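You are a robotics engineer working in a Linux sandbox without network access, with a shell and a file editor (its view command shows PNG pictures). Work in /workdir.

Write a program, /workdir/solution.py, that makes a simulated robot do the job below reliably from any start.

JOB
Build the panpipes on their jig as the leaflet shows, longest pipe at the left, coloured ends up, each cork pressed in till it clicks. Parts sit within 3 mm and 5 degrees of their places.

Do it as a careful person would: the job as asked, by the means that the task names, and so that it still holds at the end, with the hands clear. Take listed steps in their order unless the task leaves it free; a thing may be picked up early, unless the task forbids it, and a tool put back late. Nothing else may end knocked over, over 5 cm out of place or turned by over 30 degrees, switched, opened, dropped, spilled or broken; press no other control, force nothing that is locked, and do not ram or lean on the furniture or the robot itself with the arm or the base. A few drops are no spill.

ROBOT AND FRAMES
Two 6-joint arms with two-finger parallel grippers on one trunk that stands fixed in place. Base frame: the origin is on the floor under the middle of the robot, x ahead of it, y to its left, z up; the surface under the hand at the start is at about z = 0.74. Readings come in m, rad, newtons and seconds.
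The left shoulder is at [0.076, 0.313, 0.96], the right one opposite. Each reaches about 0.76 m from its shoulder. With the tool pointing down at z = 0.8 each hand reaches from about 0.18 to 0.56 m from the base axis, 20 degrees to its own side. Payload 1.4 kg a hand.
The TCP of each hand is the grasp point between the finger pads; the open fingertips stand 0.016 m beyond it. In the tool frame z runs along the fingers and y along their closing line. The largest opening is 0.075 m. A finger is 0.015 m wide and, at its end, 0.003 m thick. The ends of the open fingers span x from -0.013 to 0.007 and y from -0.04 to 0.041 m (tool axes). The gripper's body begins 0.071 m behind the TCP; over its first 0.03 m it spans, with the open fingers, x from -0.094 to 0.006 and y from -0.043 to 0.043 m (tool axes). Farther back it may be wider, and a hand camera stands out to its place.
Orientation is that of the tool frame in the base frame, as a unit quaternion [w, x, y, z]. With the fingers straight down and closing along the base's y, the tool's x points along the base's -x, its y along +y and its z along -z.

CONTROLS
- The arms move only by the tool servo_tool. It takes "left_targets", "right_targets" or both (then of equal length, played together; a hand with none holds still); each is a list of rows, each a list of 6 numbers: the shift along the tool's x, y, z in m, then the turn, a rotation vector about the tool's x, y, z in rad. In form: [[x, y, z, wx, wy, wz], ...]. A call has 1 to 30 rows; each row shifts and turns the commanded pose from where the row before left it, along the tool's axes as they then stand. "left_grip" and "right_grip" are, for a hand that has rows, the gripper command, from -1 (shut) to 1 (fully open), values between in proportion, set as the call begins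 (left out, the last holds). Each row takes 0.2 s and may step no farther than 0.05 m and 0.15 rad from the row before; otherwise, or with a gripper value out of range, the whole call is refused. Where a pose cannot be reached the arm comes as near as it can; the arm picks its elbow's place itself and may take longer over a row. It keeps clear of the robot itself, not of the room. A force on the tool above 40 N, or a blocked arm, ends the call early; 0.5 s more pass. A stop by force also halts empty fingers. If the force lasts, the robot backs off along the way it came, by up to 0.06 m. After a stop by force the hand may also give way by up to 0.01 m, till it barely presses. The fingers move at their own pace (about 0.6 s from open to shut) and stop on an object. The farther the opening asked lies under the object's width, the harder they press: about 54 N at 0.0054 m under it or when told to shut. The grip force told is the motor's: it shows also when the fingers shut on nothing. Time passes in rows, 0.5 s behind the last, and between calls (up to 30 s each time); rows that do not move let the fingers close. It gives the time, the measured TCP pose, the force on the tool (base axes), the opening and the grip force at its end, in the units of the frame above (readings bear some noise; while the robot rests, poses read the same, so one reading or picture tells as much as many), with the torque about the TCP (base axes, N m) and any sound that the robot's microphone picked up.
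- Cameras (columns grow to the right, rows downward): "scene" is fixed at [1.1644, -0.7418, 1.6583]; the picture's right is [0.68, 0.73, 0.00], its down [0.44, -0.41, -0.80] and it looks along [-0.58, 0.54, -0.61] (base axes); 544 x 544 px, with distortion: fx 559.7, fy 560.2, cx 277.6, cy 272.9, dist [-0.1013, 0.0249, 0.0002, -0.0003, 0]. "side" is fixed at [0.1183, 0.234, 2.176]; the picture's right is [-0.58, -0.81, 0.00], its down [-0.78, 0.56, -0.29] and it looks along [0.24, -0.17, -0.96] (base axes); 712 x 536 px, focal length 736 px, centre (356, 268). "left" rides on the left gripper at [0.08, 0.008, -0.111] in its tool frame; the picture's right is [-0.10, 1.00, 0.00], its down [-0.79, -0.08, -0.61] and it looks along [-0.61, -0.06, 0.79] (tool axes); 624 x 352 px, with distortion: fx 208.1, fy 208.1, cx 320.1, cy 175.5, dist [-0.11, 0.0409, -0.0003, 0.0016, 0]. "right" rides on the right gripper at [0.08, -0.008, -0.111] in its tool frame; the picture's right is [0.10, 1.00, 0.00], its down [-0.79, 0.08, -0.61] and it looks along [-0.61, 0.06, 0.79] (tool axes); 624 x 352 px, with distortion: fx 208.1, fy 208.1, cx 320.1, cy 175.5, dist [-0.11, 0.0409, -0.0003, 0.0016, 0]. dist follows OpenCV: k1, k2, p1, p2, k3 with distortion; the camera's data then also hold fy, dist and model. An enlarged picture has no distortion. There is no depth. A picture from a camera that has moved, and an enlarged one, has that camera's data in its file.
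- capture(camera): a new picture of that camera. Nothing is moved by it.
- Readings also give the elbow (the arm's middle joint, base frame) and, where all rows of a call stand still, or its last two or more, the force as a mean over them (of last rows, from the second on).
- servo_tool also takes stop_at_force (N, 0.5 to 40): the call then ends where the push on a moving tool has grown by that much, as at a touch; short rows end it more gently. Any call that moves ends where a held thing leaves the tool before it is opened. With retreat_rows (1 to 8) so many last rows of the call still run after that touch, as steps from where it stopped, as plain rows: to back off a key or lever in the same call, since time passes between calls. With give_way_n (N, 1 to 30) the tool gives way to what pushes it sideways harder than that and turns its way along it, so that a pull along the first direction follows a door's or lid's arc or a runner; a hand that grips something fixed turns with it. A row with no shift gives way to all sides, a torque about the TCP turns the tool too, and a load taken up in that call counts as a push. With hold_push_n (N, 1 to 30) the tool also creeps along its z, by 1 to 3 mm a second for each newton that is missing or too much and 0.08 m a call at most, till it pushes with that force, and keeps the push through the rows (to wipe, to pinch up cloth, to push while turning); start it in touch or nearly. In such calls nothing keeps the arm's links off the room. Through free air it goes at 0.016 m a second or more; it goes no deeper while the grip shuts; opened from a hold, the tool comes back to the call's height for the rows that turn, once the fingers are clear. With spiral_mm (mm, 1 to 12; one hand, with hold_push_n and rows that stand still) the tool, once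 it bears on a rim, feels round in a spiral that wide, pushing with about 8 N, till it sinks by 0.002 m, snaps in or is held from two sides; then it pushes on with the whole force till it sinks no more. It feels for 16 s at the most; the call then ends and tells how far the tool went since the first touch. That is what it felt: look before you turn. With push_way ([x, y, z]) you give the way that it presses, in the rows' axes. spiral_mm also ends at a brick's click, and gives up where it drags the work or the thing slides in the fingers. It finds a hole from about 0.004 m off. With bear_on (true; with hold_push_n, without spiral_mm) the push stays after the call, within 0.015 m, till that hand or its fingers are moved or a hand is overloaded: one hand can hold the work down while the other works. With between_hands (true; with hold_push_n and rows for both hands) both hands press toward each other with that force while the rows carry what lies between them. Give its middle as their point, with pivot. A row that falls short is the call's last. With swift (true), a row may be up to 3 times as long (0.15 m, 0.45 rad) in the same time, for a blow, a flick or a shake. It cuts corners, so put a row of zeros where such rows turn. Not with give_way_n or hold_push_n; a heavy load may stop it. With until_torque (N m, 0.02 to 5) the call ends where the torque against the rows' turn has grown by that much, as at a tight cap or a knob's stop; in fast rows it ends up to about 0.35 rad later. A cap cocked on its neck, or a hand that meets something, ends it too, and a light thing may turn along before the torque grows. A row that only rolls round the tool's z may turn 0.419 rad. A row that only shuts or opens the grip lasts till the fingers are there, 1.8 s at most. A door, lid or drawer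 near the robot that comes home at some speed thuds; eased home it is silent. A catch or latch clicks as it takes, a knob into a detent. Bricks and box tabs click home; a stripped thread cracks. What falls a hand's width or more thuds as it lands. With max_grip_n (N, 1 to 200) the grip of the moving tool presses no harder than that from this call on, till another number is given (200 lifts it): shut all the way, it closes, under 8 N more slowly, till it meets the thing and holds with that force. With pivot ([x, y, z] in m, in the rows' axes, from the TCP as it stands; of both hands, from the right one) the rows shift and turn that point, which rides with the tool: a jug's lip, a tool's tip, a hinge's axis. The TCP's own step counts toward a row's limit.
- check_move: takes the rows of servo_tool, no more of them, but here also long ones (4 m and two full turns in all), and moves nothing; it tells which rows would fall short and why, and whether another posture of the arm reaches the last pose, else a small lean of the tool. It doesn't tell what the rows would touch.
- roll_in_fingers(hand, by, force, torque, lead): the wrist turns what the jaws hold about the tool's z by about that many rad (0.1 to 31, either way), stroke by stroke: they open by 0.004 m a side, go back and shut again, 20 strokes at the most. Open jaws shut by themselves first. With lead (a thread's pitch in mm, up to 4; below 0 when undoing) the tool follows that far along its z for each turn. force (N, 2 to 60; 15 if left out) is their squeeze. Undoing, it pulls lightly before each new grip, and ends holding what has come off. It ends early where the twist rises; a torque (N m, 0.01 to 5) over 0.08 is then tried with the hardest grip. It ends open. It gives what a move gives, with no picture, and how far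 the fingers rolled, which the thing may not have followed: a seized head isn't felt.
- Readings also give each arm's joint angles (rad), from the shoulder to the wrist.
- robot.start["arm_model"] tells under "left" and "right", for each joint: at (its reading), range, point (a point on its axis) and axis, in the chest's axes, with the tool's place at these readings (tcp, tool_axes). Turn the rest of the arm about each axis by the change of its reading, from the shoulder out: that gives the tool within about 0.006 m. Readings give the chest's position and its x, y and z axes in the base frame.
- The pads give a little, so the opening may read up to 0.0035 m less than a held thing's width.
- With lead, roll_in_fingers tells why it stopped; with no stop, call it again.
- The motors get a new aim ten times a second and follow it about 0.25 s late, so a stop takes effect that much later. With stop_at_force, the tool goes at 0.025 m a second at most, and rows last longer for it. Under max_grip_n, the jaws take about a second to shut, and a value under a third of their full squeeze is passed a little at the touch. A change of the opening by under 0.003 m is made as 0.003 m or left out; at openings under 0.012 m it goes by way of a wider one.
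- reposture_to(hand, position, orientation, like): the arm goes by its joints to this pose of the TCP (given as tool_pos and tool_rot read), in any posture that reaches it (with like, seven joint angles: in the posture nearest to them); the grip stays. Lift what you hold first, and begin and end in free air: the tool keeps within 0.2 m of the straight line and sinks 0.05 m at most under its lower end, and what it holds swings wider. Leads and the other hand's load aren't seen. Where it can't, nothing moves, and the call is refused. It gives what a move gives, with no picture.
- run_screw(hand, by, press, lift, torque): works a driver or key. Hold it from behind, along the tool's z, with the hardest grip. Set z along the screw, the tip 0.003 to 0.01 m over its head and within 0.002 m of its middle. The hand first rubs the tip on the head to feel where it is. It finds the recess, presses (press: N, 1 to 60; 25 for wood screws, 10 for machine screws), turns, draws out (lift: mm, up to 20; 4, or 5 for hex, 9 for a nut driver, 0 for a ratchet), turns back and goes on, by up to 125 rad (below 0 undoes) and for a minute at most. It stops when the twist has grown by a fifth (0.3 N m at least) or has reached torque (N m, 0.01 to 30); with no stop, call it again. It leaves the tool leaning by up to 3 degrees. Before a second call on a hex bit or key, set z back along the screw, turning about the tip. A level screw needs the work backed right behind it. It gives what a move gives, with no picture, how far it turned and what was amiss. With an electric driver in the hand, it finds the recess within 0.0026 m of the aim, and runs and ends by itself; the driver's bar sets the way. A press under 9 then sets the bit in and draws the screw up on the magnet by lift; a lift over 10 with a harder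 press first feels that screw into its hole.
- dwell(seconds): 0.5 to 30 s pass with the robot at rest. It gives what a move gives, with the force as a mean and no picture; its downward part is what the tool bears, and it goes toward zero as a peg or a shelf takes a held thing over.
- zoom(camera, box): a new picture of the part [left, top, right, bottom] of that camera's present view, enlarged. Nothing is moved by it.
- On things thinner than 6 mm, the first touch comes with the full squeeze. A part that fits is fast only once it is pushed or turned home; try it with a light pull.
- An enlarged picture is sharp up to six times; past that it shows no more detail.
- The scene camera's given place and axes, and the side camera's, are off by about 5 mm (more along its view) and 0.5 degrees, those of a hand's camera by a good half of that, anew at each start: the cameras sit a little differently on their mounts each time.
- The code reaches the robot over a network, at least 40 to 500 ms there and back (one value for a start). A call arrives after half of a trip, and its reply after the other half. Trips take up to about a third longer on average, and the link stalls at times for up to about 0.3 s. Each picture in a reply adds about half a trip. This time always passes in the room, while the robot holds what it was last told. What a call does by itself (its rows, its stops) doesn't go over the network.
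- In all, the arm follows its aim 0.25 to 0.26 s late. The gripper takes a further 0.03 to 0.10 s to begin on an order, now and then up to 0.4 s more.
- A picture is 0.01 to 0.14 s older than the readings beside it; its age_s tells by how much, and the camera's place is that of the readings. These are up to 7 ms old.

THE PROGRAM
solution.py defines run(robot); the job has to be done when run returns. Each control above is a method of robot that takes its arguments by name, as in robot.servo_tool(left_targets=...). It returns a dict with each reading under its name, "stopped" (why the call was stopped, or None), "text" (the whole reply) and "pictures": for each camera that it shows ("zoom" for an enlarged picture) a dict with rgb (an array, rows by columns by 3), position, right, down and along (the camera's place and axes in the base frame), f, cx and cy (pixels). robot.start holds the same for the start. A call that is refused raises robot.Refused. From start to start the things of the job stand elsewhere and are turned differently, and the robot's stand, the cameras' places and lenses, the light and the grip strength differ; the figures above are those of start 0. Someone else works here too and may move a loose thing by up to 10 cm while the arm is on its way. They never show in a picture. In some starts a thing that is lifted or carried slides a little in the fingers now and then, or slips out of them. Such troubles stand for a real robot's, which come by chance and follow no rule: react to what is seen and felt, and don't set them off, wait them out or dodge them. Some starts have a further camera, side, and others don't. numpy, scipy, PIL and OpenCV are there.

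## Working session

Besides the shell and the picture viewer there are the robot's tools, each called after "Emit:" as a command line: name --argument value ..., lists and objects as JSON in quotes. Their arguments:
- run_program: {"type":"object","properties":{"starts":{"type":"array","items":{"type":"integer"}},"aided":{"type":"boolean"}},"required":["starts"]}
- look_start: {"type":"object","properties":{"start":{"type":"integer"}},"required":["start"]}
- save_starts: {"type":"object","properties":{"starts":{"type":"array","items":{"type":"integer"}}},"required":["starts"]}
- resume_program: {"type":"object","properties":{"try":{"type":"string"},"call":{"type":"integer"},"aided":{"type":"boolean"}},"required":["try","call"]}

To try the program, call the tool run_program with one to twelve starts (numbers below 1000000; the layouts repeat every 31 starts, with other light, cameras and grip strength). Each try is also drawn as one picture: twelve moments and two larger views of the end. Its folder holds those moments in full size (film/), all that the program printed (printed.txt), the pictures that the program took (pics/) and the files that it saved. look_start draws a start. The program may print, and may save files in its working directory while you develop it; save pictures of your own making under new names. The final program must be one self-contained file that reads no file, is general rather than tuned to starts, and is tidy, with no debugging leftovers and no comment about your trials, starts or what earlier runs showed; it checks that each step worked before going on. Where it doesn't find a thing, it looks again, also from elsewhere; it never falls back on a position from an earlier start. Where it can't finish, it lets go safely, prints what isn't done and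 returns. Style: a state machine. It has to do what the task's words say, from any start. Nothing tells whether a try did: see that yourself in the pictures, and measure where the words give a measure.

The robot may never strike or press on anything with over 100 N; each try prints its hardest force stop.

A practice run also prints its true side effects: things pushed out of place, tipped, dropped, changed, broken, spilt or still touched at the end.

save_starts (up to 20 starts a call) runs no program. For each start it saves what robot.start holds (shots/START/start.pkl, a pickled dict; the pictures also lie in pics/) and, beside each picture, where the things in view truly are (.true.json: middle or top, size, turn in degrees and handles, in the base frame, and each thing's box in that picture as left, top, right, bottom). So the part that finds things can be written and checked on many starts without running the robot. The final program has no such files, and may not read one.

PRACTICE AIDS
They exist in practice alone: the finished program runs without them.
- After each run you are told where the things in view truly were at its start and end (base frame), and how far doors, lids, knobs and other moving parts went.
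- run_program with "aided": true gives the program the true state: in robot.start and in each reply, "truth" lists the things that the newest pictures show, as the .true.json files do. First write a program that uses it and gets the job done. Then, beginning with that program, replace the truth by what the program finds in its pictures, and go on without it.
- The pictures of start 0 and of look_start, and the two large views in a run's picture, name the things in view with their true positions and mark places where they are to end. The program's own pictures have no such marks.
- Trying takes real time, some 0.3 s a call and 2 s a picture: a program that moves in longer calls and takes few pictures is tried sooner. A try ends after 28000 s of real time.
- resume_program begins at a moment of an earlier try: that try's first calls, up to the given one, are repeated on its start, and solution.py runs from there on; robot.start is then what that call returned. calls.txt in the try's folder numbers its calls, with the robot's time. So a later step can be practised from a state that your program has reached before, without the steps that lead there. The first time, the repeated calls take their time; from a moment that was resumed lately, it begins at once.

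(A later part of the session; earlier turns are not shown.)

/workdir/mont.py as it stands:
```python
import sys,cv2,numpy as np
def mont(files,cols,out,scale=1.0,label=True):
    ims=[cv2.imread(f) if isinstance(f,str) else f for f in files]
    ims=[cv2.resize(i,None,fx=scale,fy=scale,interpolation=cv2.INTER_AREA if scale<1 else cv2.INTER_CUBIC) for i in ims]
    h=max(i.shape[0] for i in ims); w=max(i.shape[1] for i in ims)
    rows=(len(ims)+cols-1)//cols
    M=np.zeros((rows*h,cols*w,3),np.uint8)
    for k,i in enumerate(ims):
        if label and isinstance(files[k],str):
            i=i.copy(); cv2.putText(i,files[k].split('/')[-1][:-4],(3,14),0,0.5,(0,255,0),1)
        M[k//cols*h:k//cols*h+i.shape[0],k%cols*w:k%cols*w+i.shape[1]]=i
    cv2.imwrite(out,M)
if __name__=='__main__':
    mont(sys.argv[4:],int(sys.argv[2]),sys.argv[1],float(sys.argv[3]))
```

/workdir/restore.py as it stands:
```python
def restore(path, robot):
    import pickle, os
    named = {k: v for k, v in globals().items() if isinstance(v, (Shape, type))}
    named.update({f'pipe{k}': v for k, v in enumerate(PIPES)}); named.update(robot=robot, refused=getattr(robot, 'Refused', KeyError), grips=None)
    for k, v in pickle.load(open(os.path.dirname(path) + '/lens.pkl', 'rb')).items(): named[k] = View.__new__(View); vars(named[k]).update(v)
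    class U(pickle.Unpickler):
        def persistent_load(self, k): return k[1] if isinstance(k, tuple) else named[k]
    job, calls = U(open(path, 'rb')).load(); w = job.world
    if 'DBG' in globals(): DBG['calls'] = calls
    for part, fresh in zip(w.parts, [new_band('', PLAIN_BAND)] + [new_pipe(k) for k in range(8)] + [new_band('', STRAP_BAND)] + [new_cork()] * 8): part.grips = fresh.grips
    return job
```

```bash
cd /workdir && ls && wc -l src/*.py debug.py restore.py dev.py && cat build.sh && cat src/80_job.py
```

```text
__pycache__
ba.py
build.sh
debug.py
dev.py
ed.py
jigm.py
kin.py
kinfit.py
mont.py
objm.py
old
ortho.py
pics
plantest.py
restore.py
runs
shots
solution.py
src
start0
t.py
v
   114 src/10_math.py
   153 src/20_shape.py
   107 src/25_arm.py
   110 src/30_things.py
   302 src/40_vision.py
   128 src/50_belief.py
   205 src/60_planning.py
   184 src/70_control.py
   180 src/75_world.py
    94 src/78_moves.py
   376 src/80_job.py
     8 src/90_run.py
   107 debug.py
    11 restore.py
    25 dev.py
  2104 total
#!/bin/bash
# usage: build.sh            -> final program
#        build.sh dev [line] -> with hooks, and an extra line such as STOP=... or RESUME=...
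cd /workdir; cat src/[0-9]*.py > solution.py
if [ "$1" = dev ]; then sed -e '/^RESTORE$/{r restore.py' -e 'd}' debug.py >> solution.py; echo "$2" >> solution.py; fi
python3 -m py_compile solution.py && python3 -m pyflakes solution.py 2>/dev/null
true


# ---------------------------------------------------------------- the job

GRIP_FORCE, PRESS_FORCES = 30, np.arange(4.0, 35.0, 3.0)
JIG_ZONE, BACK_ZONE = (0.33, 0.64, -0.18, 0.32), (0.6, 0.95, -0.25, 0.38)
LEFT_ZONE, RIGHT_ZONE = (0.21, 0.76, 0.0, 0.54), (0.21, 0.76, -0.42, 0.1)
SEARCH_SPOTS = [(x, y) for x in (0.48, 0.32, 0.64) for y in (-0.12, 0.1, -0.32, 0.32)]
NUDGED = spread((1.5, 1.5, 0.3), (0.3, 0.3, 3))
RETRY_OFFSETS = np.array([(0, 0, 0), (0, 0, 0), (1, 0, 0), (-1, 0, 0), (0, 1, 0), (0, -1, 0)]) * MM
PLACE_TOLERANCE, TURN_TOLERANCE = 2.2 * MM, 3.5 * DEG
MOST_MISHAPS = 10


def in_hand(part, shifts, turns):
    """A covariance that is given in the tool's axes, for a part that is held."""
    return carry_spread(spread(shifts, turns), inv(part.local))


def misplacement(part, berth):
    """How far the ends of a part are from their places in a berth, and by what angle it leans."""
    poses = inv(berth.pose) @ part.pose @ part.turns
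    ends = np.array([part.shape.low, part.shape.high]) * ((0, 0, 1) if len(part.turns) > 2 else (0, 1, 0))
    return np.linalg.norm(apply(poses, ends) - ends, axis=-1).max(1).min(), angle_between(poses[0, :3, 2], EZ)


class Job:
    """The state machine. Each state is a method that returns the name of the next state, or None at the end."""

    def __init__(self, robot):
        self.world = w = World(robot)
        self.refused = robot.Refused
        self.steps = [([part], w.homes[part]) for part in [w.plain] + w.pipes[3::-1] + w.pipes[4:] + [w.strap]]
        self.steps += [(w.corks, mouth) for mouth in w.mouths]
        self.state, self.mishaps, self.trouble = "survey", 0, None
        self.move = self.seat = self.sought = None

    def advance(self):
        try:
            self.state = getattr(self, self.state)()
        except (Mishap, self.refused) as trouble:
            self.mishaps, self.trouble = self.mishaps + 1, str(trouble)
            self.state = None if self.state == "finish" else "recover" if self.mishaps < MOST_MISHAPS else "finish"

    def open_steps(self):
        return [(parts, berth) for parts, berth in self.steps if not any(part.berth is berth for part in parts)]

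    def undone(self):
        w = self.world
        return ([f"{parts[0].name} is not on the {berth.base.name}" for parts, berth in self.open_steps()]
                + [f"the cork in {cork.parent.name} has not clicked" for cork in w.corks if cork.placed and not cork.clicked])

    # ------------------------------------------------------------ looking

    def park(self, arm):
        side = SIDE[arm.hand]
        T = pose(tool_rotation(side * 20 * DEG, 15 * DEG), (0.25, 0.42 * side, 1.03))
        if norm(arm.pose[:3, 3] - T[:3, 3]) > 0.03:
            arm.travel(T, self.world.space(arm))

    def look_at(self, points, subjects=(), distance=0.22, arm=None):
        """Take a picture of the points from a new place, with the nearer arm."""
        w = self.world
        arm = arm or min((a for a in w.arms if not a.load), key=lambda a: norm(arm_base(a.hand) - points.mean(0)))
        if not w.other(arm).load:
            self.park(w.other(arm))
        arm.travel(w.vantage(arm, points, subjects, distance), w.space(arm))
        view = arm.picture(points, 0.03)
        w.measure_all(view, (w.jig, w.stand, w.block))
        return view

    def survey(self):
        """Look over the table from above with both hands' cameras."""
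        w = self.world
        for arm in w.arms:
            side = SIDE[arm.hand]
            arm.travel(pose(tool_rotation(-12 * side * DEG, 25 * DEG), (0.27, 0.04 + 0.2 * side, 1.08)), w.space(arm))
        for arm in w.arms:
            w.measure_fingers(arm.picture(arm.fingertips(), 0.03), arm)
        for arm, zone, things in ((w.left, JIG_ZONE, [w.jig]), (w.right, JIG_ZONE, [w.jig]),
                                  (w.left, LEFT_ZONE, [w.stand, w.plain, w.strap]), (w.right, RIGHT_ZONE, [w.block, w.plain, w.strap]),
                                  (w.left, BACK_ZONE, [w.leaflet]), (w.right, BACK_ZONE, [w.leaflet])):
            view = arm.picture(corners_of(zone, 0.25 * (zone is BACK_ZONE)))
            for thing in things:
                w.measure(view, thing) if thing.known else w.find(view, thing, zone)
        return "choose"

    def count_corks(self):
        """Look round the block for the corks, from up to three sides."""
        w = self.world
        region = around(w.block.middle, 0.14)
        for turn in range(3):
            view = self.look_at(corners_of(region), w.corks, 0.26) if turn else w.right.picture(corners_of(region))
            w.measure_all(view, [w.block] + w.corks)
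            if w.locate(view, w.corks, region):
                break
        return "choose"

    def search(self):
        """Look for a thing where it was last seen, then all over the table."""
        w, thing = self.world, self.sought
        spots = ([thing.last_seen[:2]] * 2 if thing.last_seen is not None else []) + SEARCH_SPOTS * 2
        for spot in spots:
            region = around(spot, 0.13)
            if w.locate(self.look_at(corners_of(region), distance=0.28), [thing], region):
                return "choose"
        self.trouble = f"the {thing.name} is not to be found"
        return "finish"

    def choose(self):
        """Decide what comes next."""
        w = self.world
        self.sought = next((t for t in (w.jig, w.stand, w.block, w.plain, w.strap) if not t.known), None)
        if self.sought:
            return "search"
        if self.move is None:
            self.move = NO_MOVE
            return "count_corks"
        if not self.open_steps():
            return "inspect" if all(cork.clicked for cork in w.corks) else "press"
        parts, berth = self.open_steps()[0]
        loose = [part for part in parts if part.known and not part.placed]
        self.move = plan_move(w, loose, berth) if loose else NO_MOVE
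        if self.move.arm:
            return "approach"
        self.sought = next((part for part in parts if not part.known), None)
        if self.sought:
            return "search"
        raise Mishap(f"no hand can take the {parts[0].name}")

    # ------------------------------------------------------------ taking a part

    def approach(self):
        """Bring the open fingers over the part, and make sure that it is still there."""
        w = self.world
        _, arm, part, hold, width, _ = self.move
        opening, expected = width + PICK_PLAY, part.pose
        self.park(w.other(arm))
        arm.travel(raised(part.pose @ hold, 0.04), w.space(arm, max(opening, arm.gap)), opening=opening, max_grip_n=200)
        for height in (0.02, 0.007):
            view = arm.picture(np.vstack([part.corners(), arm.fingertips()]), 0.02)
            w.measure_fingers(view, arm)
            w.measure_all(view, [part.parent] if part.parent else (w.jig, w.stand, w.block))
            if not w.measure(view, part, None if part.parent else carry_spread(NUDGED, pose(part.pose[:3, :3].T))):
                w.forget(part.parent if part.parent and not w.measure(view, part.parent) else part)
                self.sought = part
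                return "search" if part.local is None else "choose"
            if not np.isfinite(w.space(arm, opening - 2, [part], alone=True).cost(part.pose @ hold, PICK_RISES, least=0)):
                raise Mishap(f"the fingers have no room at the {part.name}")
            arm.glide(raised(part.pose @ hold, height), 1.0, 0.006)
        return "grasp"

    def grasp(self):
        """Shut the fingers on the part and lift it."""
        w = self.world
        _, arm, part, hold, width, _ = self.move
        arm.glide(part.pose @ hold, 1.0, 0.004)
        arm.set_fingers(0, max_grip_n=GRIP_FORCE)
        if abs(arm.gap - (width - 1)) > 2.5:
            raise Mishap(f"the fingers did not close on the {part.name}")
        rise = (part.berth.rises if part.berth else PICK_RISES)[-1]
        w.put(part, arm.tool, inv(arm.pose) @ part.pose, np.eye(6))
        w.belief.restart(part, in_hand(part, (0.8, 0.6, 0.8), (0.7, 1.5, 1.0)))
        arm.load, start = part, arm.pose
        for share in (0.35, 1.0):
            arm.glide(raised(start, share * rise), stride=0.006, tries=1)
        self.check_hold()
        return "carry"

    def check_hold(self):
        """Make sure that the part is still between the fingers, and see how it sits there."""
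        w = self.world
        _, arm, part, _, width, _ = self.move
        if arm.gap < width - 4 or arm.gap < 1:
            raise Mishap(f"the {part.name} has slipped out of the fingers")
        view = arm.picture(np.vstack([part.corners(), arm.fingertips()]))
        w.measure_fingers(view, arm)
        if not any(w.measure(view, part, in_hand(part, np.array((3, 0.4, 3)) * size, np.array((1, 4, 1)) * size)) for size in (1, 3)):
            raise Mishap(f"the {part.name} is not seen in the fingers")

    # ------------------------------------------------------------ putting it in

    def seat_pose(self, height=0.0):
        berth = self.move.berth
        return raised(berth.pose @ self.seat, height)

    def tool_goal(self, height, offset=np.zeros(3)):
        return shift(offset) @ self.seat_pose(height) @ inv(self.move.part.local)

    def marks(self, passage):
        """A gate's marks in the part's own frame."""
        return apply(inv(self.seat), passage.marks)

    def zone(self, passage):
        """The points round a gate that have to be seen."""
        centres = apply(raised(self.move.berth.pose, passage.height), passage.marks)
        return (centres[:, None] + list(itertools.product((-0.012, 0.012), repeat=3))).reshape(-1, 3)

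    def carry(self):
        """Take the part to above its berth, and let the other hand's camera watch."""
        w = self.world
        _, arm, part, _, width, berth = self.move
        space = w.space(arm, width + RELEASE_PLAY, alone=True)
        costs = space.cost(berth.pose @ part.turns @ inv(part.local), berth.rises, least=-0.001)
        if not np.isfinite(costs.min()):
            return "set_aside"
        self.seat = part.turns[costs.argmin()]
        self.park(w.other(arm))
        arm.travel(self.tool_goal(berth.entry + 0.014), w.space(arm))
        self.check_hold()
        if berth.gates:
            watcher = w.other(arm)
            points = np.vstack([self.zone(passage) for passage in berth.gates])
            watcher.travel(w.vantage(watcher, points, [part, berth.base, w.jig], 0.2, arm.camera.pose[:3, 3]), w.space(watcher))
        return "insert"

    def set_aside(self):
        """The part sits badly in the fingers: find a spare berth for it, to take it anew."""
        w = self.world
        _, arm, part, _, width, _ = self.move
        space = w.space(arm, width + RELEASE_PLAY, alone=True)
        berths = spare_berths(w, part, 150)
        costs = [space.cost(berth.pose @ part.turns @ inv(part.local), berth.rises).min() for berth in berths]
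        if not np.isfinite(min(costs)):
            raise Mishap(f"there is no place to put the {part.name} down")
        self.move = self.move._replace(berth=berths[np.argmin(costs)])
        return "carry"

    def watch(self, passage):
        """Measure the part against its berth with both cameras."""
        w = self.world
        _, arm, part, _, _, berth = self.move
        w.belief.loosen(part, in_hand(part, 0.1, 0.1))
        seen = False
        for eye in (arm, w.other(arm)):
            points = np.vstack([self.zone(passage), part.corners()]) if eye is arm else self.zone(passage)
            view = eye.picture(points, 0.015 if part in w.corks else 0.03)
            w.measure_all(view, w.landmarks(berth))
            seen |= w.measure(view, part, in_hand(part, (2, 0.3, 2), (0.7, 3, 0.7)) if eye is arm else None)
        if not seen:
            raise Mishap(f"the {part.name} is not seen over its place")

    def height_at(self, passage):
        """How far the highest of a gate's marks is above its place in the seat."""
        marks = self.marks(passage)
        return (apply(self.move.part.pose, marks) - apply(self.seat_pose(), marks))[:, 2].max()

    def pass_gate(self, passage, stop):
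        """Line the part up above a gate and lower it through; where it rests on the rim, lift it and try anew."""
        arm, part = self.move.arm, self.move.part
        for offset in RETRY_OFFSETS + passage.offset:
            for above in (0.006, 0.0025):
                points = apply(part.local, self.marks(passage))
                arm.glide(self.tool_goal(passage.height + above, offset), 0.9, 0.004, points, tries=2)
                self.watch(passage) if above > 0.003 else None
            for below in (0.001, 0.004):
                arm.line(self.tool_goal(max(passage.height - below, stop), offset), 0.002, points.mean(0))
            self.watch(passage)
            if self.height_at(passage) < passage.height - 0.0018:
                return
        raise Mishap(f"the {part.name} does not go in")

    def insert(self):
        """Lower the part through its gates, down to its seat."""
        w = self.world
        _, arm, part, _, _, berth = self.move
        stop = 0.0015 if part in w.corks and berth.final else -0.0012
        if not berth.gates:
            arm.glide(self.tool_goal(0.006), 1.5, 0.004)
            arm.line(self.tool_goal(stop), 0.002)
            return "release"
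        self.watch(berth.gates[0])
        for passage in berth.gates:
            self.pass_gate(passage, stop)
        while self.height_at(passage) > stop + 0.002:
            height = max(self.height_at(passage) - 0.01, stop)
            arm.line(self.tool_goal(height), 0.003, apply(part.local, self.marks(passage)).mean(0))
            if self.height_at(passage) > height + 0.0035:
                raise Mishap(f"the {part.name} sticks on its way down")
            if height == stop:
                break
        return "release"

    def release(self):
        """Let go, draw the hand out upward, and look whether the part sits where it should."""
        w = self.world
        _, arm, part, _, width, berth = self.move
        arm.set_fingers(width + RELEASE_PLAY, max_grip_n=200)
        arm.load = None
        if berth.base:
            w.seat(part, berth)
        else:
            w.put_on_table(part, berth.seat, spread((2, 2, 0.15), (0.08, 0.08, 3)))
        arm.glide(raised(arm.pose, 0.035), stride=0.006, tries=1)
        if not berth.base:
            return "choose"
        views = [eye.picture(part.corners(), 0.02) for eye in (arm, w.other(arm))]
        if not self.verify(part, views) and not self.verify(part, [self.look_at(part.corners(), [part])]):
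            w.forget(part)
            raise Mishap(f"the {part.name} is not seen in its place")
        if part.berth is None:
            raise Mishap(f"the {part.name} does not sit right")
        self.mishaps = 0 if berth.final else self.mishaps
        return "choose"

    def verify(self, part, views):
        """Measure a part in its berth; if it is out of place there, it loses the berth. Tells whether it was seen."""
        w, seen = self.world, False
        for view in views:
            w.measure_all(view, [thing for thing in w.landmarks(part.berth) if thing is not part])
            seen |= w.measure(view, part, spread((1, 1, 3), (1, 1, 0.5)))
        distance, angle = misplacement(part, part.berth)
        if seen and (distance > PLACE_TOLERANCE + 0.003 * (part in w.corks and not part.clicked) or angle > TURN_TOLERANCE):
            part.berth = None
        return seen

    # ------------------------------------------------------------ finishing

    def press(self):
        """Press a cork home with the shut fingertips, till it clicks."""
        w = self.world
        cork = min((cork for cork in w.corks if not cork.clicked), key=lambda cork: w.mouths.index(cork.berth))
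        cost, arm, hold, point = plan_press(w, cork)
        if not np.isfinite(cost):
            raise Mishap("no hand can press the cork")
        self.park(w.other(arm))
        arm.travel(raised(cork.pose @ hold, 0.015), w.space(arm), opening=0, max_grip_n=200)
        view = arm.picture(np.vstack([cork.corners(), cork.parent.corners()]), 0.02)
        w.measure_fingers(view, arm)
        w.measure_all(view, w.landmarks(cork.berth))
        arm.glide(raised(cork.pose @ hold, 0.004), 1.0, 0.004, [point])
        cork.clicked = arm.bear_down(cork.pose @ hold, point, PRESS_FORCES)
        arm.glide(raised(cork.pose @ hold, 0.015), tries=1)
        if not cork.clicked:
            raise Mishap(f"the cork in {cork.parent.name} does not click")
        self.mishaps = 0
        return "choose"

    def inspect(self):
        """Look over the finished panpipes with each camera."""
        w = self.world
        points = np.vstack([part.corners() for part in w.parts])
        for arm in w.arms:
            view = self.look_at(points, w.parts, 0.25, arm)
            for part in w.parts:
                if part.placed:
                    self.verify(part, [view])
        if self.open_steps():
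            raise Mishap("a part is out of place")
        return "finish"

    def recover(self):
        """Draw back upward, and go on from what the fingers still hold."""
        w = self.world
        arm, part = self.move.arm if self.move else None, self.move.part if self.move else None
        if arm and arm.load and (arm.gap < self.move.width - 4 or arm.gap < 1):
            w.forget(part)
            arm.load = None
        if arm and not arm.load and self.move.width and arm.gap < self.move.width + 3:
            arm.set_fingers(self.move.width + PICK_PLAY, max_grip_n=200)
        for each in w.arms:
            for _ in range(8):
                if w.space(each).clearance(each.chain.q[None])[0] > 0.01:
                    break
                each.glide(raised(each.pose, 0.02), stride=0.005, tries=1)
        if arm and arm.load:
            return "carry"
        if part and part.known and not part.placed and not w.measure(self.look_at(part.corners(), [part]), part, NUDGED):
            w.forget(part)
        return "choose"

    def finish(self):
        """Put down what is still held, and take the hands away."""
        for arm in self.world.arms:
            self.park(arm)
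        return None
```

```bash
cd /workdir && cat src/70_control.py src/75_world.py
```

```text
# ---------------------------------------------------------------- moving an arm

class Mishap(Exception):
    """A step did not go as planned."""


def read_pose(reply, hand):
    w, x, y, z = reply[f"{hand}_tool_rot"]
    return pose(Rotation.from_quat([x, y, z, w]).as_matrix(), reply[f"{hand}_tool_pos"])


class Arm:
    """One arm. Poses given to it are true ones: it allows for its joints' errors and for their lag.

    Its frames: the chain of joints, their play, the tool (with the noise of one reading) and the camera.
    aim is the commanded pose, and lead tells for each joint how far the command has to be ahead of it.
    """

    PLAY, CREEP, NOISE, MOUNT = spread(0.7, 0.25), spread(0.08, 0.03), spread(0.17, 0.05), spread(3.0, 0.35)
    STIFFNESS = np.array([250.0, 300.0, 300.0, 20.0, 13.0, 13.0])
    STICTION = np.array([0, 0, 0, 0, 0.35, 0.35]) * DEG
    WIDEST, ROW_LIMITS = 75, (0.048, 0.145)

    def __init__(self, robot, hand, belief):
        self.robot, self.hand, self.belief = robot, hand, belief
        self.reply = robot.start
        self.read = self.aim = read_pose(robot.start, hand)
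        self.lead = np.zeros(6)
        self.lens = View(robot.start["pictures"][hand])
        self.chain = Chain(hand, self.read)
        self.play = Frame(self.chain, np.eye(4))
        self.tool = Frame(self.play, np.eye(4))
        self.camera = Frame(self.tool, inv(self.read) @ self.lens.pose)
        for frame, cov in ((self.chain, Chain.DOUBT), (self.play, self.PLAY), (self.tool, self.NOISE), (self.camera, self.MOUNT)):
            belief.restart(frame, cov)
        self.load, self.clicks = None, 0

    @property
    def pose(self):
        return self.tool.pose

    @property
    def gap(self):
        return int(round(self.reply[f"{self.hand}_finger_gap"] / MM))

    @property
    def force(self):
        return np.array(self.reply[f"{self.hand}_ft_force"], float)

    def bodies(self, fine=False):
        frames = link_poses(self.hand, self.chain.q)
        hand = hand_shape(self.gap) if fine else HAND_BULK
        return [(shape, frames[j]) for j, shape in LINKS.items()] + [(hand, self.pose), (CAMERA_STALK, self.pose)]

    def take_reading(self, reply, swings=()):
        self.reply, read, before = reply, read_pose(reply, self.hand), self.chain.read_q
        if np.array_equal(read, self.read):
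            return
        self.read = read
        self.chain.read(read, swings)
        moved = np.abs(self.chain.read_q - before)
        keep, keep_backlash = np.exp(-norm(moved) / 0.6), 0.85 * np.exp(-moved[0] / (4 * Chain.BACKLASH))
        self.belief.loosen(self.chain, (1 - keep_backlash ** 2) * Chain.BACKLASH_DOUBT, 1 - (1 - keep_backlash) * np.eye(12)[6])
        self.play.local, self.tool.local = to_pose(keep * to_step(self.play.local)), np.eye(4)
        self.belief.loosen(self.play, (1 - keep ** 2) * self.PLAY + self.CREEP, keep)
        self.belief.restart(self.tool, self.NOISE)

    def angles_for(self, T):
        return joint_angles(self.hand, T @ inv(self.play.local))[0]

    def servo(self, aims, opening=None, **how):
        """Command a series of poses in one call; the opening is in mm."""
        if opening is not None:
            how[f"{self.hand}_grip"] = float(np.clip(2 * opening / self.WIDEST - 1, -1, 1))
        rows = [to_step(inv(a) @ b).tolist() for a, b in zip([self.aim] + aims, aims)]
        reply = self.robot.servo_tool(**{f"{self.hand}_targets": rows}, **how)
        swings = joint_angles(self.hand, np.array(aims))[0][:, 0] - self.lead[0]
        self.take_reading(reply, swings[np.abs(swings - swings[-1]) > 3 * Chain.BACKLASH])
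        self.aim = link_poses(self.hand, self.chain.read_q + self.lead)[6] if reply["stopped"] else aims[-1]
        self.clicks += "click" in reply["text"]
        if reply["stopped"]:
            raise Mishap(f"the {self.hand} arm was stopped: {reply['stopped']}")

    def follow(self, qs, **how):
        """Go through rows of true joint angles, and come to rest."""
        motors = qs - np.array([self.chain.bias(q - self.chain.errors[:6]) for q in qs])
        swings = np.r_[[self.chain.q[0]] * 3, qs[:, 0]]
        motors[:, 0] += Chain.BACKLASH * np.clip((swings[3:] - swings[:-3]) / (0.1 * DEG), -1, 1)
        aims = [self.aim]
        for aim in link_poses(self.hand, motors + self.lead)[6]:
            last, step = aims[-1], to_step(inv(aims[-1]) @ aim)
            count = int(max(norm(step[:3]) / self.ROW_LIMITS[0], norm(step[3:]) / self.ROW_LIMITS[1])) + 1
            aims += [blend(last, aim, (k + 1) / count) for k in range(count)]
        aims = aims[1:] + aims[-1:] * 2
        for chunk in np.array_split(np.array(aims), (len(aims) + 29) // 30):
            self.servo(list(chunk), **how)

    def trim(self, gain):
        """In free air: note how far the joints stay behind their aim."""
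        gains = gain * np.where(self.STICTION > 0, 0.6, 1)
        self.lead += gains * (joint_angles(self.hand, self.aim)[0] - self.chain.read_q - self.lead)

    def line(self, T, stride=0.008, point=(0, 0, 0), **how):
        """Go straight to a pose, by at most stride in each row.

        A wrist joint that is nearly right would only stick and then jump: it stays, and the others bring the point home.
        """
        step = to_step(inv(self.pose) @ T)
        count = int(max(norm(step[:3]), 0.15 * norm(step[3:])) / stride) + 1
        qs = self.angles_for(np.array([blend(self.pose, T, (k + 1) / count) for k in range(count)]))
        change = np.where(np.abs(self.chain.q - qs[-1]) < self.STICTION, self.chain.q - qs[-1], 0)
        slopes = point_slopes(link_poses(self.hand, qs[-1]), apply(T, point))
        shifts = np.array([[1, 0, 0, 0, 0, 0], [0, 1, 0, -1, 0, 0], [0, 0, 1, -1, 0, 0]])
        change -= np.linalg.lstsq((shifts @ slopes).T, change @ slopes, rcond=0.05)[0] @ shifts
        self.follow(qs + np.outer(np.arange(1, count + 1) / count, change), **how)

    def glide(self, T, within=1.0, stride=0.008, points=((0, 0, 0),), tries=3, **how):
        """Go straight through free air, and correct till points of the tool are within so many mm of their goals."""
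        for _ in range(tries):
            far = norm(T[:3, 3] - self.pose[:3, 3]) > 0.01
            self.line(T, stride, np.mean(points, 0), **how)
            self.trim(0.6 if far else 0.35)
            if np.linalg.norm((apply(self.pose, points) - apply(T, points)) * (1, 1, 0.6), axis=1).max() < within * MM:
                break

    def travel(self, T, space, **how):
        """Go to a pose by a free way, slowly where it is narrow."""
        corners = space.path(self.chain.q, self.angles_for(T))
        if corners is None:
            raise Mishap(f"the {self.hand} arm finds no free way")
        qs = np.vstack([np.linspace(a, b, int(np.abs(b - a).max() / 0.008) + 2)[:-1] for a, b in zip(corners, corners[1:])]
                       + [corners[-1]])
        tool = link_poses(self.hand, qs)[6]
        marks = apply(tool, np.array([[0, 0, 0.05], [0, 0, -0.1], [0.08, 0, -0.1], [-0.09, 0, -0.1]]))
        turns = np.linalg.norm(np.diff(tool[:, :3, :3], axis=0), axis=(1, 2)) / np.sqrt(2)
        lengths = np.maximum(np.linalg.norm(np.diff(marks, axis=0), axis=-1).max(1), 0.33 * turns) + 1e-7
        along = np.cumsum(lengths)
        speeds = np.clip(1.3 * space.clearance(qs[1:]), 0.008, 0.036)
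        speeds[[0, -1]] = 0.008
        speeds = np.sqrt((speeds ** 2 + 0.016 * np.abs(along[:, None] - along)).min(1))
        times = np.r_[0, np.cumsum(lengths / speeds)]
        ticks = np.linspace(0, times[-1], int(times[-1]) + 2)[1:]
        self.follow(np.array([np.interp(ticks, times, column) for column in qs.T]).T, **how)
        self.trim(0.7)

    def bear_down(self, T, point, forces):
        """Hold a point of the tool over where the pose T has it and press down, harder and harder, till something clicks."""
        lead, clicks, start = self.lead, self.clicks, self.pose
        wound = np.zeros(6)
        try:
            for force in forces:
                sunk = min(apply(self.pose, point)[2] - apply(T, point)[2], 0)
                qs = self.angles_for(raised(T, sunk))
                slopes = point_slopes(link_poses(self.hand, qs), apply(T, point))
                self.lead = lead + wound - force * slopes[:, 2] / self.STIFFNESS
                self.follow(qs[None])
                if self.clicks > clicks or self.force[2] > forces[-1]:
                    break
                wound += 0.6 * (self.angles_for(raised(T, apply(self.pose, point)[2] - apply(T, point)[2])) - self.chain.q)
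        finally:
            self.lead = lead
        self.follow(self.angles_for(T)[None])
        self.line(start)
        return self.clicks > clicks

    def set_fingers(self, opening, **how):
        self.servo([self.aim], opening, **how)
        self.servo([self.aim] * 2)

    def fingertips(self):
        return apply(self.pose, np.array([(x, e * (self.gap / 2 + 3), z) for e in (-1, 1) for x, z in ((6, TIP), (-16, 2))]) * MM)

    def picture(self, points, margin=0.01):
        """A picture of the hand's camera, enlarged on the points."""
        local = apply(inv(self.camera.pose), points)
        pixels, size = self.lens.to_pixels(local), self.lens.size
        pad = margin * self.lens.f / max(np.median(local[:, 2]), 0.05)
        low, high = np.clip(pixels.min(0) - pad, 0, size), np.clip(pixels.max(0) + pad, 0, size)
        half = np.clip(((high - low) / size).max(), 1 / 6, 0.98) * size / 2
        middle = np.clip((low + high) / 2, half, size - half)
        reply = self.robot.zoom(camera=self.hand, box=[int(v) for v in np.r_[middle - half, middle + half]])
        return View(reply["pictures"]["zoom"], self.camera, [(hand_shape(self.gap), inv(self.camera.local))]).update()


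# ---------------------------------------------------------------- the table and what is seen on it

WORK_AREA = (0.19, 0.80, -0.46, 0.54)
ON_TABLE = spread((40, 40, 0.15), (0.08, 0.08, 8))
SEATED = spread((0.35, 0.35, 0.15), (0.25, 0.25, 0.1))
GOOD_FIT, SURE_FIT = 0.55, 0.7


def around(point, margin):
    """The region (x0, x1, y0, y1) round a point."""
    return point[0] - margin, point[0] + margin, point[1] - margin, point[1] + margin


def corners_of(region, height=0.0):
    return np.array(list(itertools.product(region[:2], region[2:], (TABLE, TABLE + height))))


class World:
    """The arms and the things, with the means to find and to measure them."""

    def __init__(self, robot):
        self.belief = Belief()
        self.left, self.right = self.arms = [Arm(robot, hand, self.belief) for hand in HANDS]
        self.jig = Thing("jig", JIG, flat_stances(range(-24, 25, 4)))
        self.stand = Thing("pipe stand", STAND, flat_stances(range(-88, 89, 4)))
        self.block = Thing("cork block", BLOCK, flat_stances(range(-44, 45, 4)))
        self.leaflet = Thing("leaflet", LEAFLET, flat_stances(range(-28, 29, 4), spins(EY, LEAFLET_LEAN)), 0.008)
        self.plain, self.strap = new_band("plain band", PLAIN_BAND), new_band("strap band", STRAP_BAND)
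        self.pipes, self.corks = [new_pipe(k) for k in range(8)], [new_cork() for _ in range(8)]
        self.parts = [self.plain] + self.pipes + [self.strap] + self.corks
        self.things = [self.jig, self.stand, self.block, self.leaflet] + self.parts

        pegs = [(0, peg_offset(k), JIG_TOP) for k in range(8)]
        self.stand_pegs = [socket(self.stand, (x, y, STAND_TOP), STAND_PEG) for x, y in STAND_PEGS]
        self.jig_pegs = [socket(self.jig, peg, PEG_TOP - JIG_TOP) for peg in pegs]
        self.holes = [socket(self.block, (x, y, BLOCK_TOP), CORK_STEM, CORK_STEM) for x, y in BLOCK_HOLES]
        self.mouths = [socket(pipe, (0, 0, length), CORK_STEM, CORK_STEM, True) for pipe, length in zip(self.pipes, PIPE_LENGTHS)]
        self.homes = {pipe: socket(self.jig, peg, PEG_TOP - JIG_TOP, final=True) for pipe, peg in zip(self.pipes, pegs)}
        self.homes.update({self.plain: band_pocket(self.jig), self.strap: strap_posts(self.jig)})
        for pipe, peg in zip(self.pipes, self.stand_pegs):
            self.seat(pipe, peg)

    def other(self, arm):
        return self.right if arm is self.left else self.left

    def bodies(self, *without):
        return [(t.shape, t.pose) for t in self.things if t.known and t not in without]

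    def space(self, arm, gap=None, without=(), alone=False):
        """The arm's free space as things are, or alone: with the other arm out of the way and no load."""
        bodies = self.bodies(arm.load, *without) + [(TRUNK, np.eye(4))] + ([] if alone else self.other(arm).bodies())
        carried = (arm.load.shape, arm.load.local) if arm.load and not alone else None
        return Space(arm.hand, arm.chain.q - arm.chain.read_q, bodies, arm.gap if gap is None else int(gap), carried)

    def put(self, thing, parent, local, cov):
        thing.parent, thing.local, thing.berth = parent, local, None
        self.belief.restart(thing, cov)

    def put_on_table(self, thing, T, cov=ON_TABLE):
        self.put(thing, None, T, carry_spread(cov, pose(T[:3, :3].T)))

    def seat(self, part, berth):
        self.put(part, berth.base, berth.seat, SEATED)
        part.berth = berth

    def forget(self, thing):
        if thing.known:
            thing.last_seen = thing.middle
        thing.parent = thing.local = thing.berth = None

    def is_free(self, berth):
        """Whether a peg or a hole is known and has no round part in it."""
        return berth.base.known and not any(p.parent is berth.base and p.known and norm(p.local[:3, 3] - berth.seat[:3, 3]) < 0.008
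                                            for p in self.pipes + self.corks)

    def looks_of(self, thing):
        """The shape by which a thing is seen, and the bodies that may hide it."""
        if thing is not self.stand:
            return thing.shape, self.bodies(thing)
        riders = [k for k, pipe in enumerate(self.pipes) if pipe.berth is self.stand_pegs[k]]
        return make_stand(tuple(riders)), self.bodies(thing, *[self.pipes[k] for k in riders])

    def doubt(self, view, frame, shape):
        """How a frame's pose in a view depends on the errors, and its covariance with the picture's own."""
        slopes, cov = self.belief.relation(frame, view.update().frame)
        middle = (shape.low + shape.high) / 2
        blur = 0.06 + 0.15 * norm(apply(frame.pose, middle) - view.pose[:3, 3]) / view.f / MM
        turn = blur * MM / norm(shape.high - middle) / DEG
        return slopes, cov + carry_spread(spread(blur, turn), shift(middle))

    def arms_in(self, view):
        return [body for arm in self.arms if arm.camera is not view.frame for body in arm.bodies(fine=True)]

    def measure(self, view, thing, slack=None, least=GOOD_FIT):
        """Fit a known thing in a view, and believe the fit if it is good. It may have moved by slack."""
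        shape, others = self.looks_of(thing)
        return self.fit_frame(view, thing, shape, others + self.arms_in(view), least, slack)

    def fit_frame(self, view, frame, shape, others, least, slack=None):
        slopes, cov = self.doubt(view, frame, shape)
        fit = search(shape, frame.pose, [view], cov, others)
        if slack is not None and fit.share < 0.93:
            moved = search(shape, frame.pose, [view], cov + slack, others)
            if moved.reaches(max(least, fit.share + 0.04)):
                fit, cov = moved, cov + slack
                self.belief.loosen(frame, slack)
        if fit.reaches(least):
            self.belief.absorb(slopes, cov, to_step(inv(frame.pose) @ fit.pose), fit.cov)
        return fit.reaches(least)

    def measure_all(self, view, things):
        for thing in things:
            if thing.known:
                self.measure(view, thing)

    def landmarks(self, berth):
        """The things that show where a berth is."""
        if berth.base in (self.stand, self.block):
            return [berth.base]
        near = [part for part in self.pipes + self.corks if part.placed and norm((part.middle - berth.pose[:3, 3])[:2]) < 0.03]
        return [self.jig] + ([pipe for pipe in self.pipes if pipe.placed] if berth is self.homes[self.strap] else near)

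    def measure_fingers(self, view, arm):
        bare = copy.copy(view)
        bare.blinds = []
        return self.fit_frame(bare, arm.tool, hand_shape(arm.gap), self.bodies(), SURE_FIT)

    def find(self, view, thing, region, count=4, least=GOOD_FIT):
        """Look for a thing that rests on the table somewhere in the region."""
        shape, others = self.looks_of(thing)
        middle, trials = (shape.low + shape.high) / 2, []
        for T in sweep(shape, thing.stances, [view.update()], region, thing.step, count, others):
            self.put_on_table(thing, T)
            cov = self.doubt(view, thing, shape)[1]
            across = linalg.null_space((middle - apply(inv(T), view.pose[:3, 3]))[None]).T @ adjoint(shift(-middle))[:3]
            near = cov - cov @ across.T @ np.linalg.inv(across @ cov @ across.T + thing.step ** 2 * np.eye(2)) @ across @ cov
            rough = search(shape, T, [view], near, others)
            trials.append((refine(shape, rough.pose, [view], cov, others, anchor=T, widths=(1.2, 0.9)), T))
        thing.local = None
        fit, T = max(trials, key=lambda trial: trial[0].merit, default=(Fit(None, None), None))
        if not fit.reaches(least):
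            return False
        self.put_on_table(thing, T)
        slopes, cov = self.doubt(view, thing, shape)
        self.belief.absorb(slopes, cov, to_step(inv(T) @ fit.pose), fit.cov)
        return True

    def locate(self, view, things, region):
        """Look for those of some like things that aren't known: on the free pegs or in the free holes, and on the table."""
        missing = [thing for thing in things if not thing.known]
        berths = self.holes if things[0] in self.corks else self.stand_pegs + self.jig_pegs if things[0] in self.pipes else ()
        for berth in berths:
            if missing and self.is_free(berth):
                self.seat(missing[0], berth)
                if self.measure(view, missing[0], least=SURE_FIT):
                    missing.pop(0)
                else:
                    missing[0].parent = missing[0].local = missing[0].berth = None
        return all(self.find(view, thing, region) for thing in missing)

    def vantage(self, arm, points, subjects=(), distance=0.2, across=None):
        """A free pose from which the arm's camera sees the points; if given, across the line of sight from there."""
        count, target = 2500, points.mean(0)
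        heading = yaw_of(target - arm_base(arm.hand)) + RANDOM.uniform(-110, 110, count) * DEG
        dip, off, roll = (RANDOM.uniform(low, high, count) * DEG for low, high in ((12, 80), (8, 20), (-50, 50)))
        away = distance * RANDOM.uniform(0.9, 2.0, count)
        sight = spins(EZ, heading) @ spins(EY, dip)
        poses = sight @ spins(EX, roll) @ spins(EY, off - np.pi / 2) @ pose(TOOL_DOWN)
        eyes = target - away[:, None] * sight[:, :3, 0]
        poses[:, :3, 3] = eyes - poses[:, :3, :3] @ arm.camera.local[:3, 3]
        costs = self.space(arm).cost(poses, (0,), wanted=FAR, least=0.018) + 3 * away / distance
        if across is not None:
            costs += 8 * (sight[:, :3, 0] @ unit(target - across)) ** 2
        others = self.bodies(*subjects) + self.other(arm).bodies(fine=True)
        best = [k for k in np.argsort(costs)[:120] if np.isfinite(costs[k])]
        if not best:
            raise Mishap(f"the {arm.hand} arm finds no place to look from")
        return poses[min(best, key=lambda k: costs[k] + 8 * hidden(points, eyes[k], others, 2 * MM).mean())]
```

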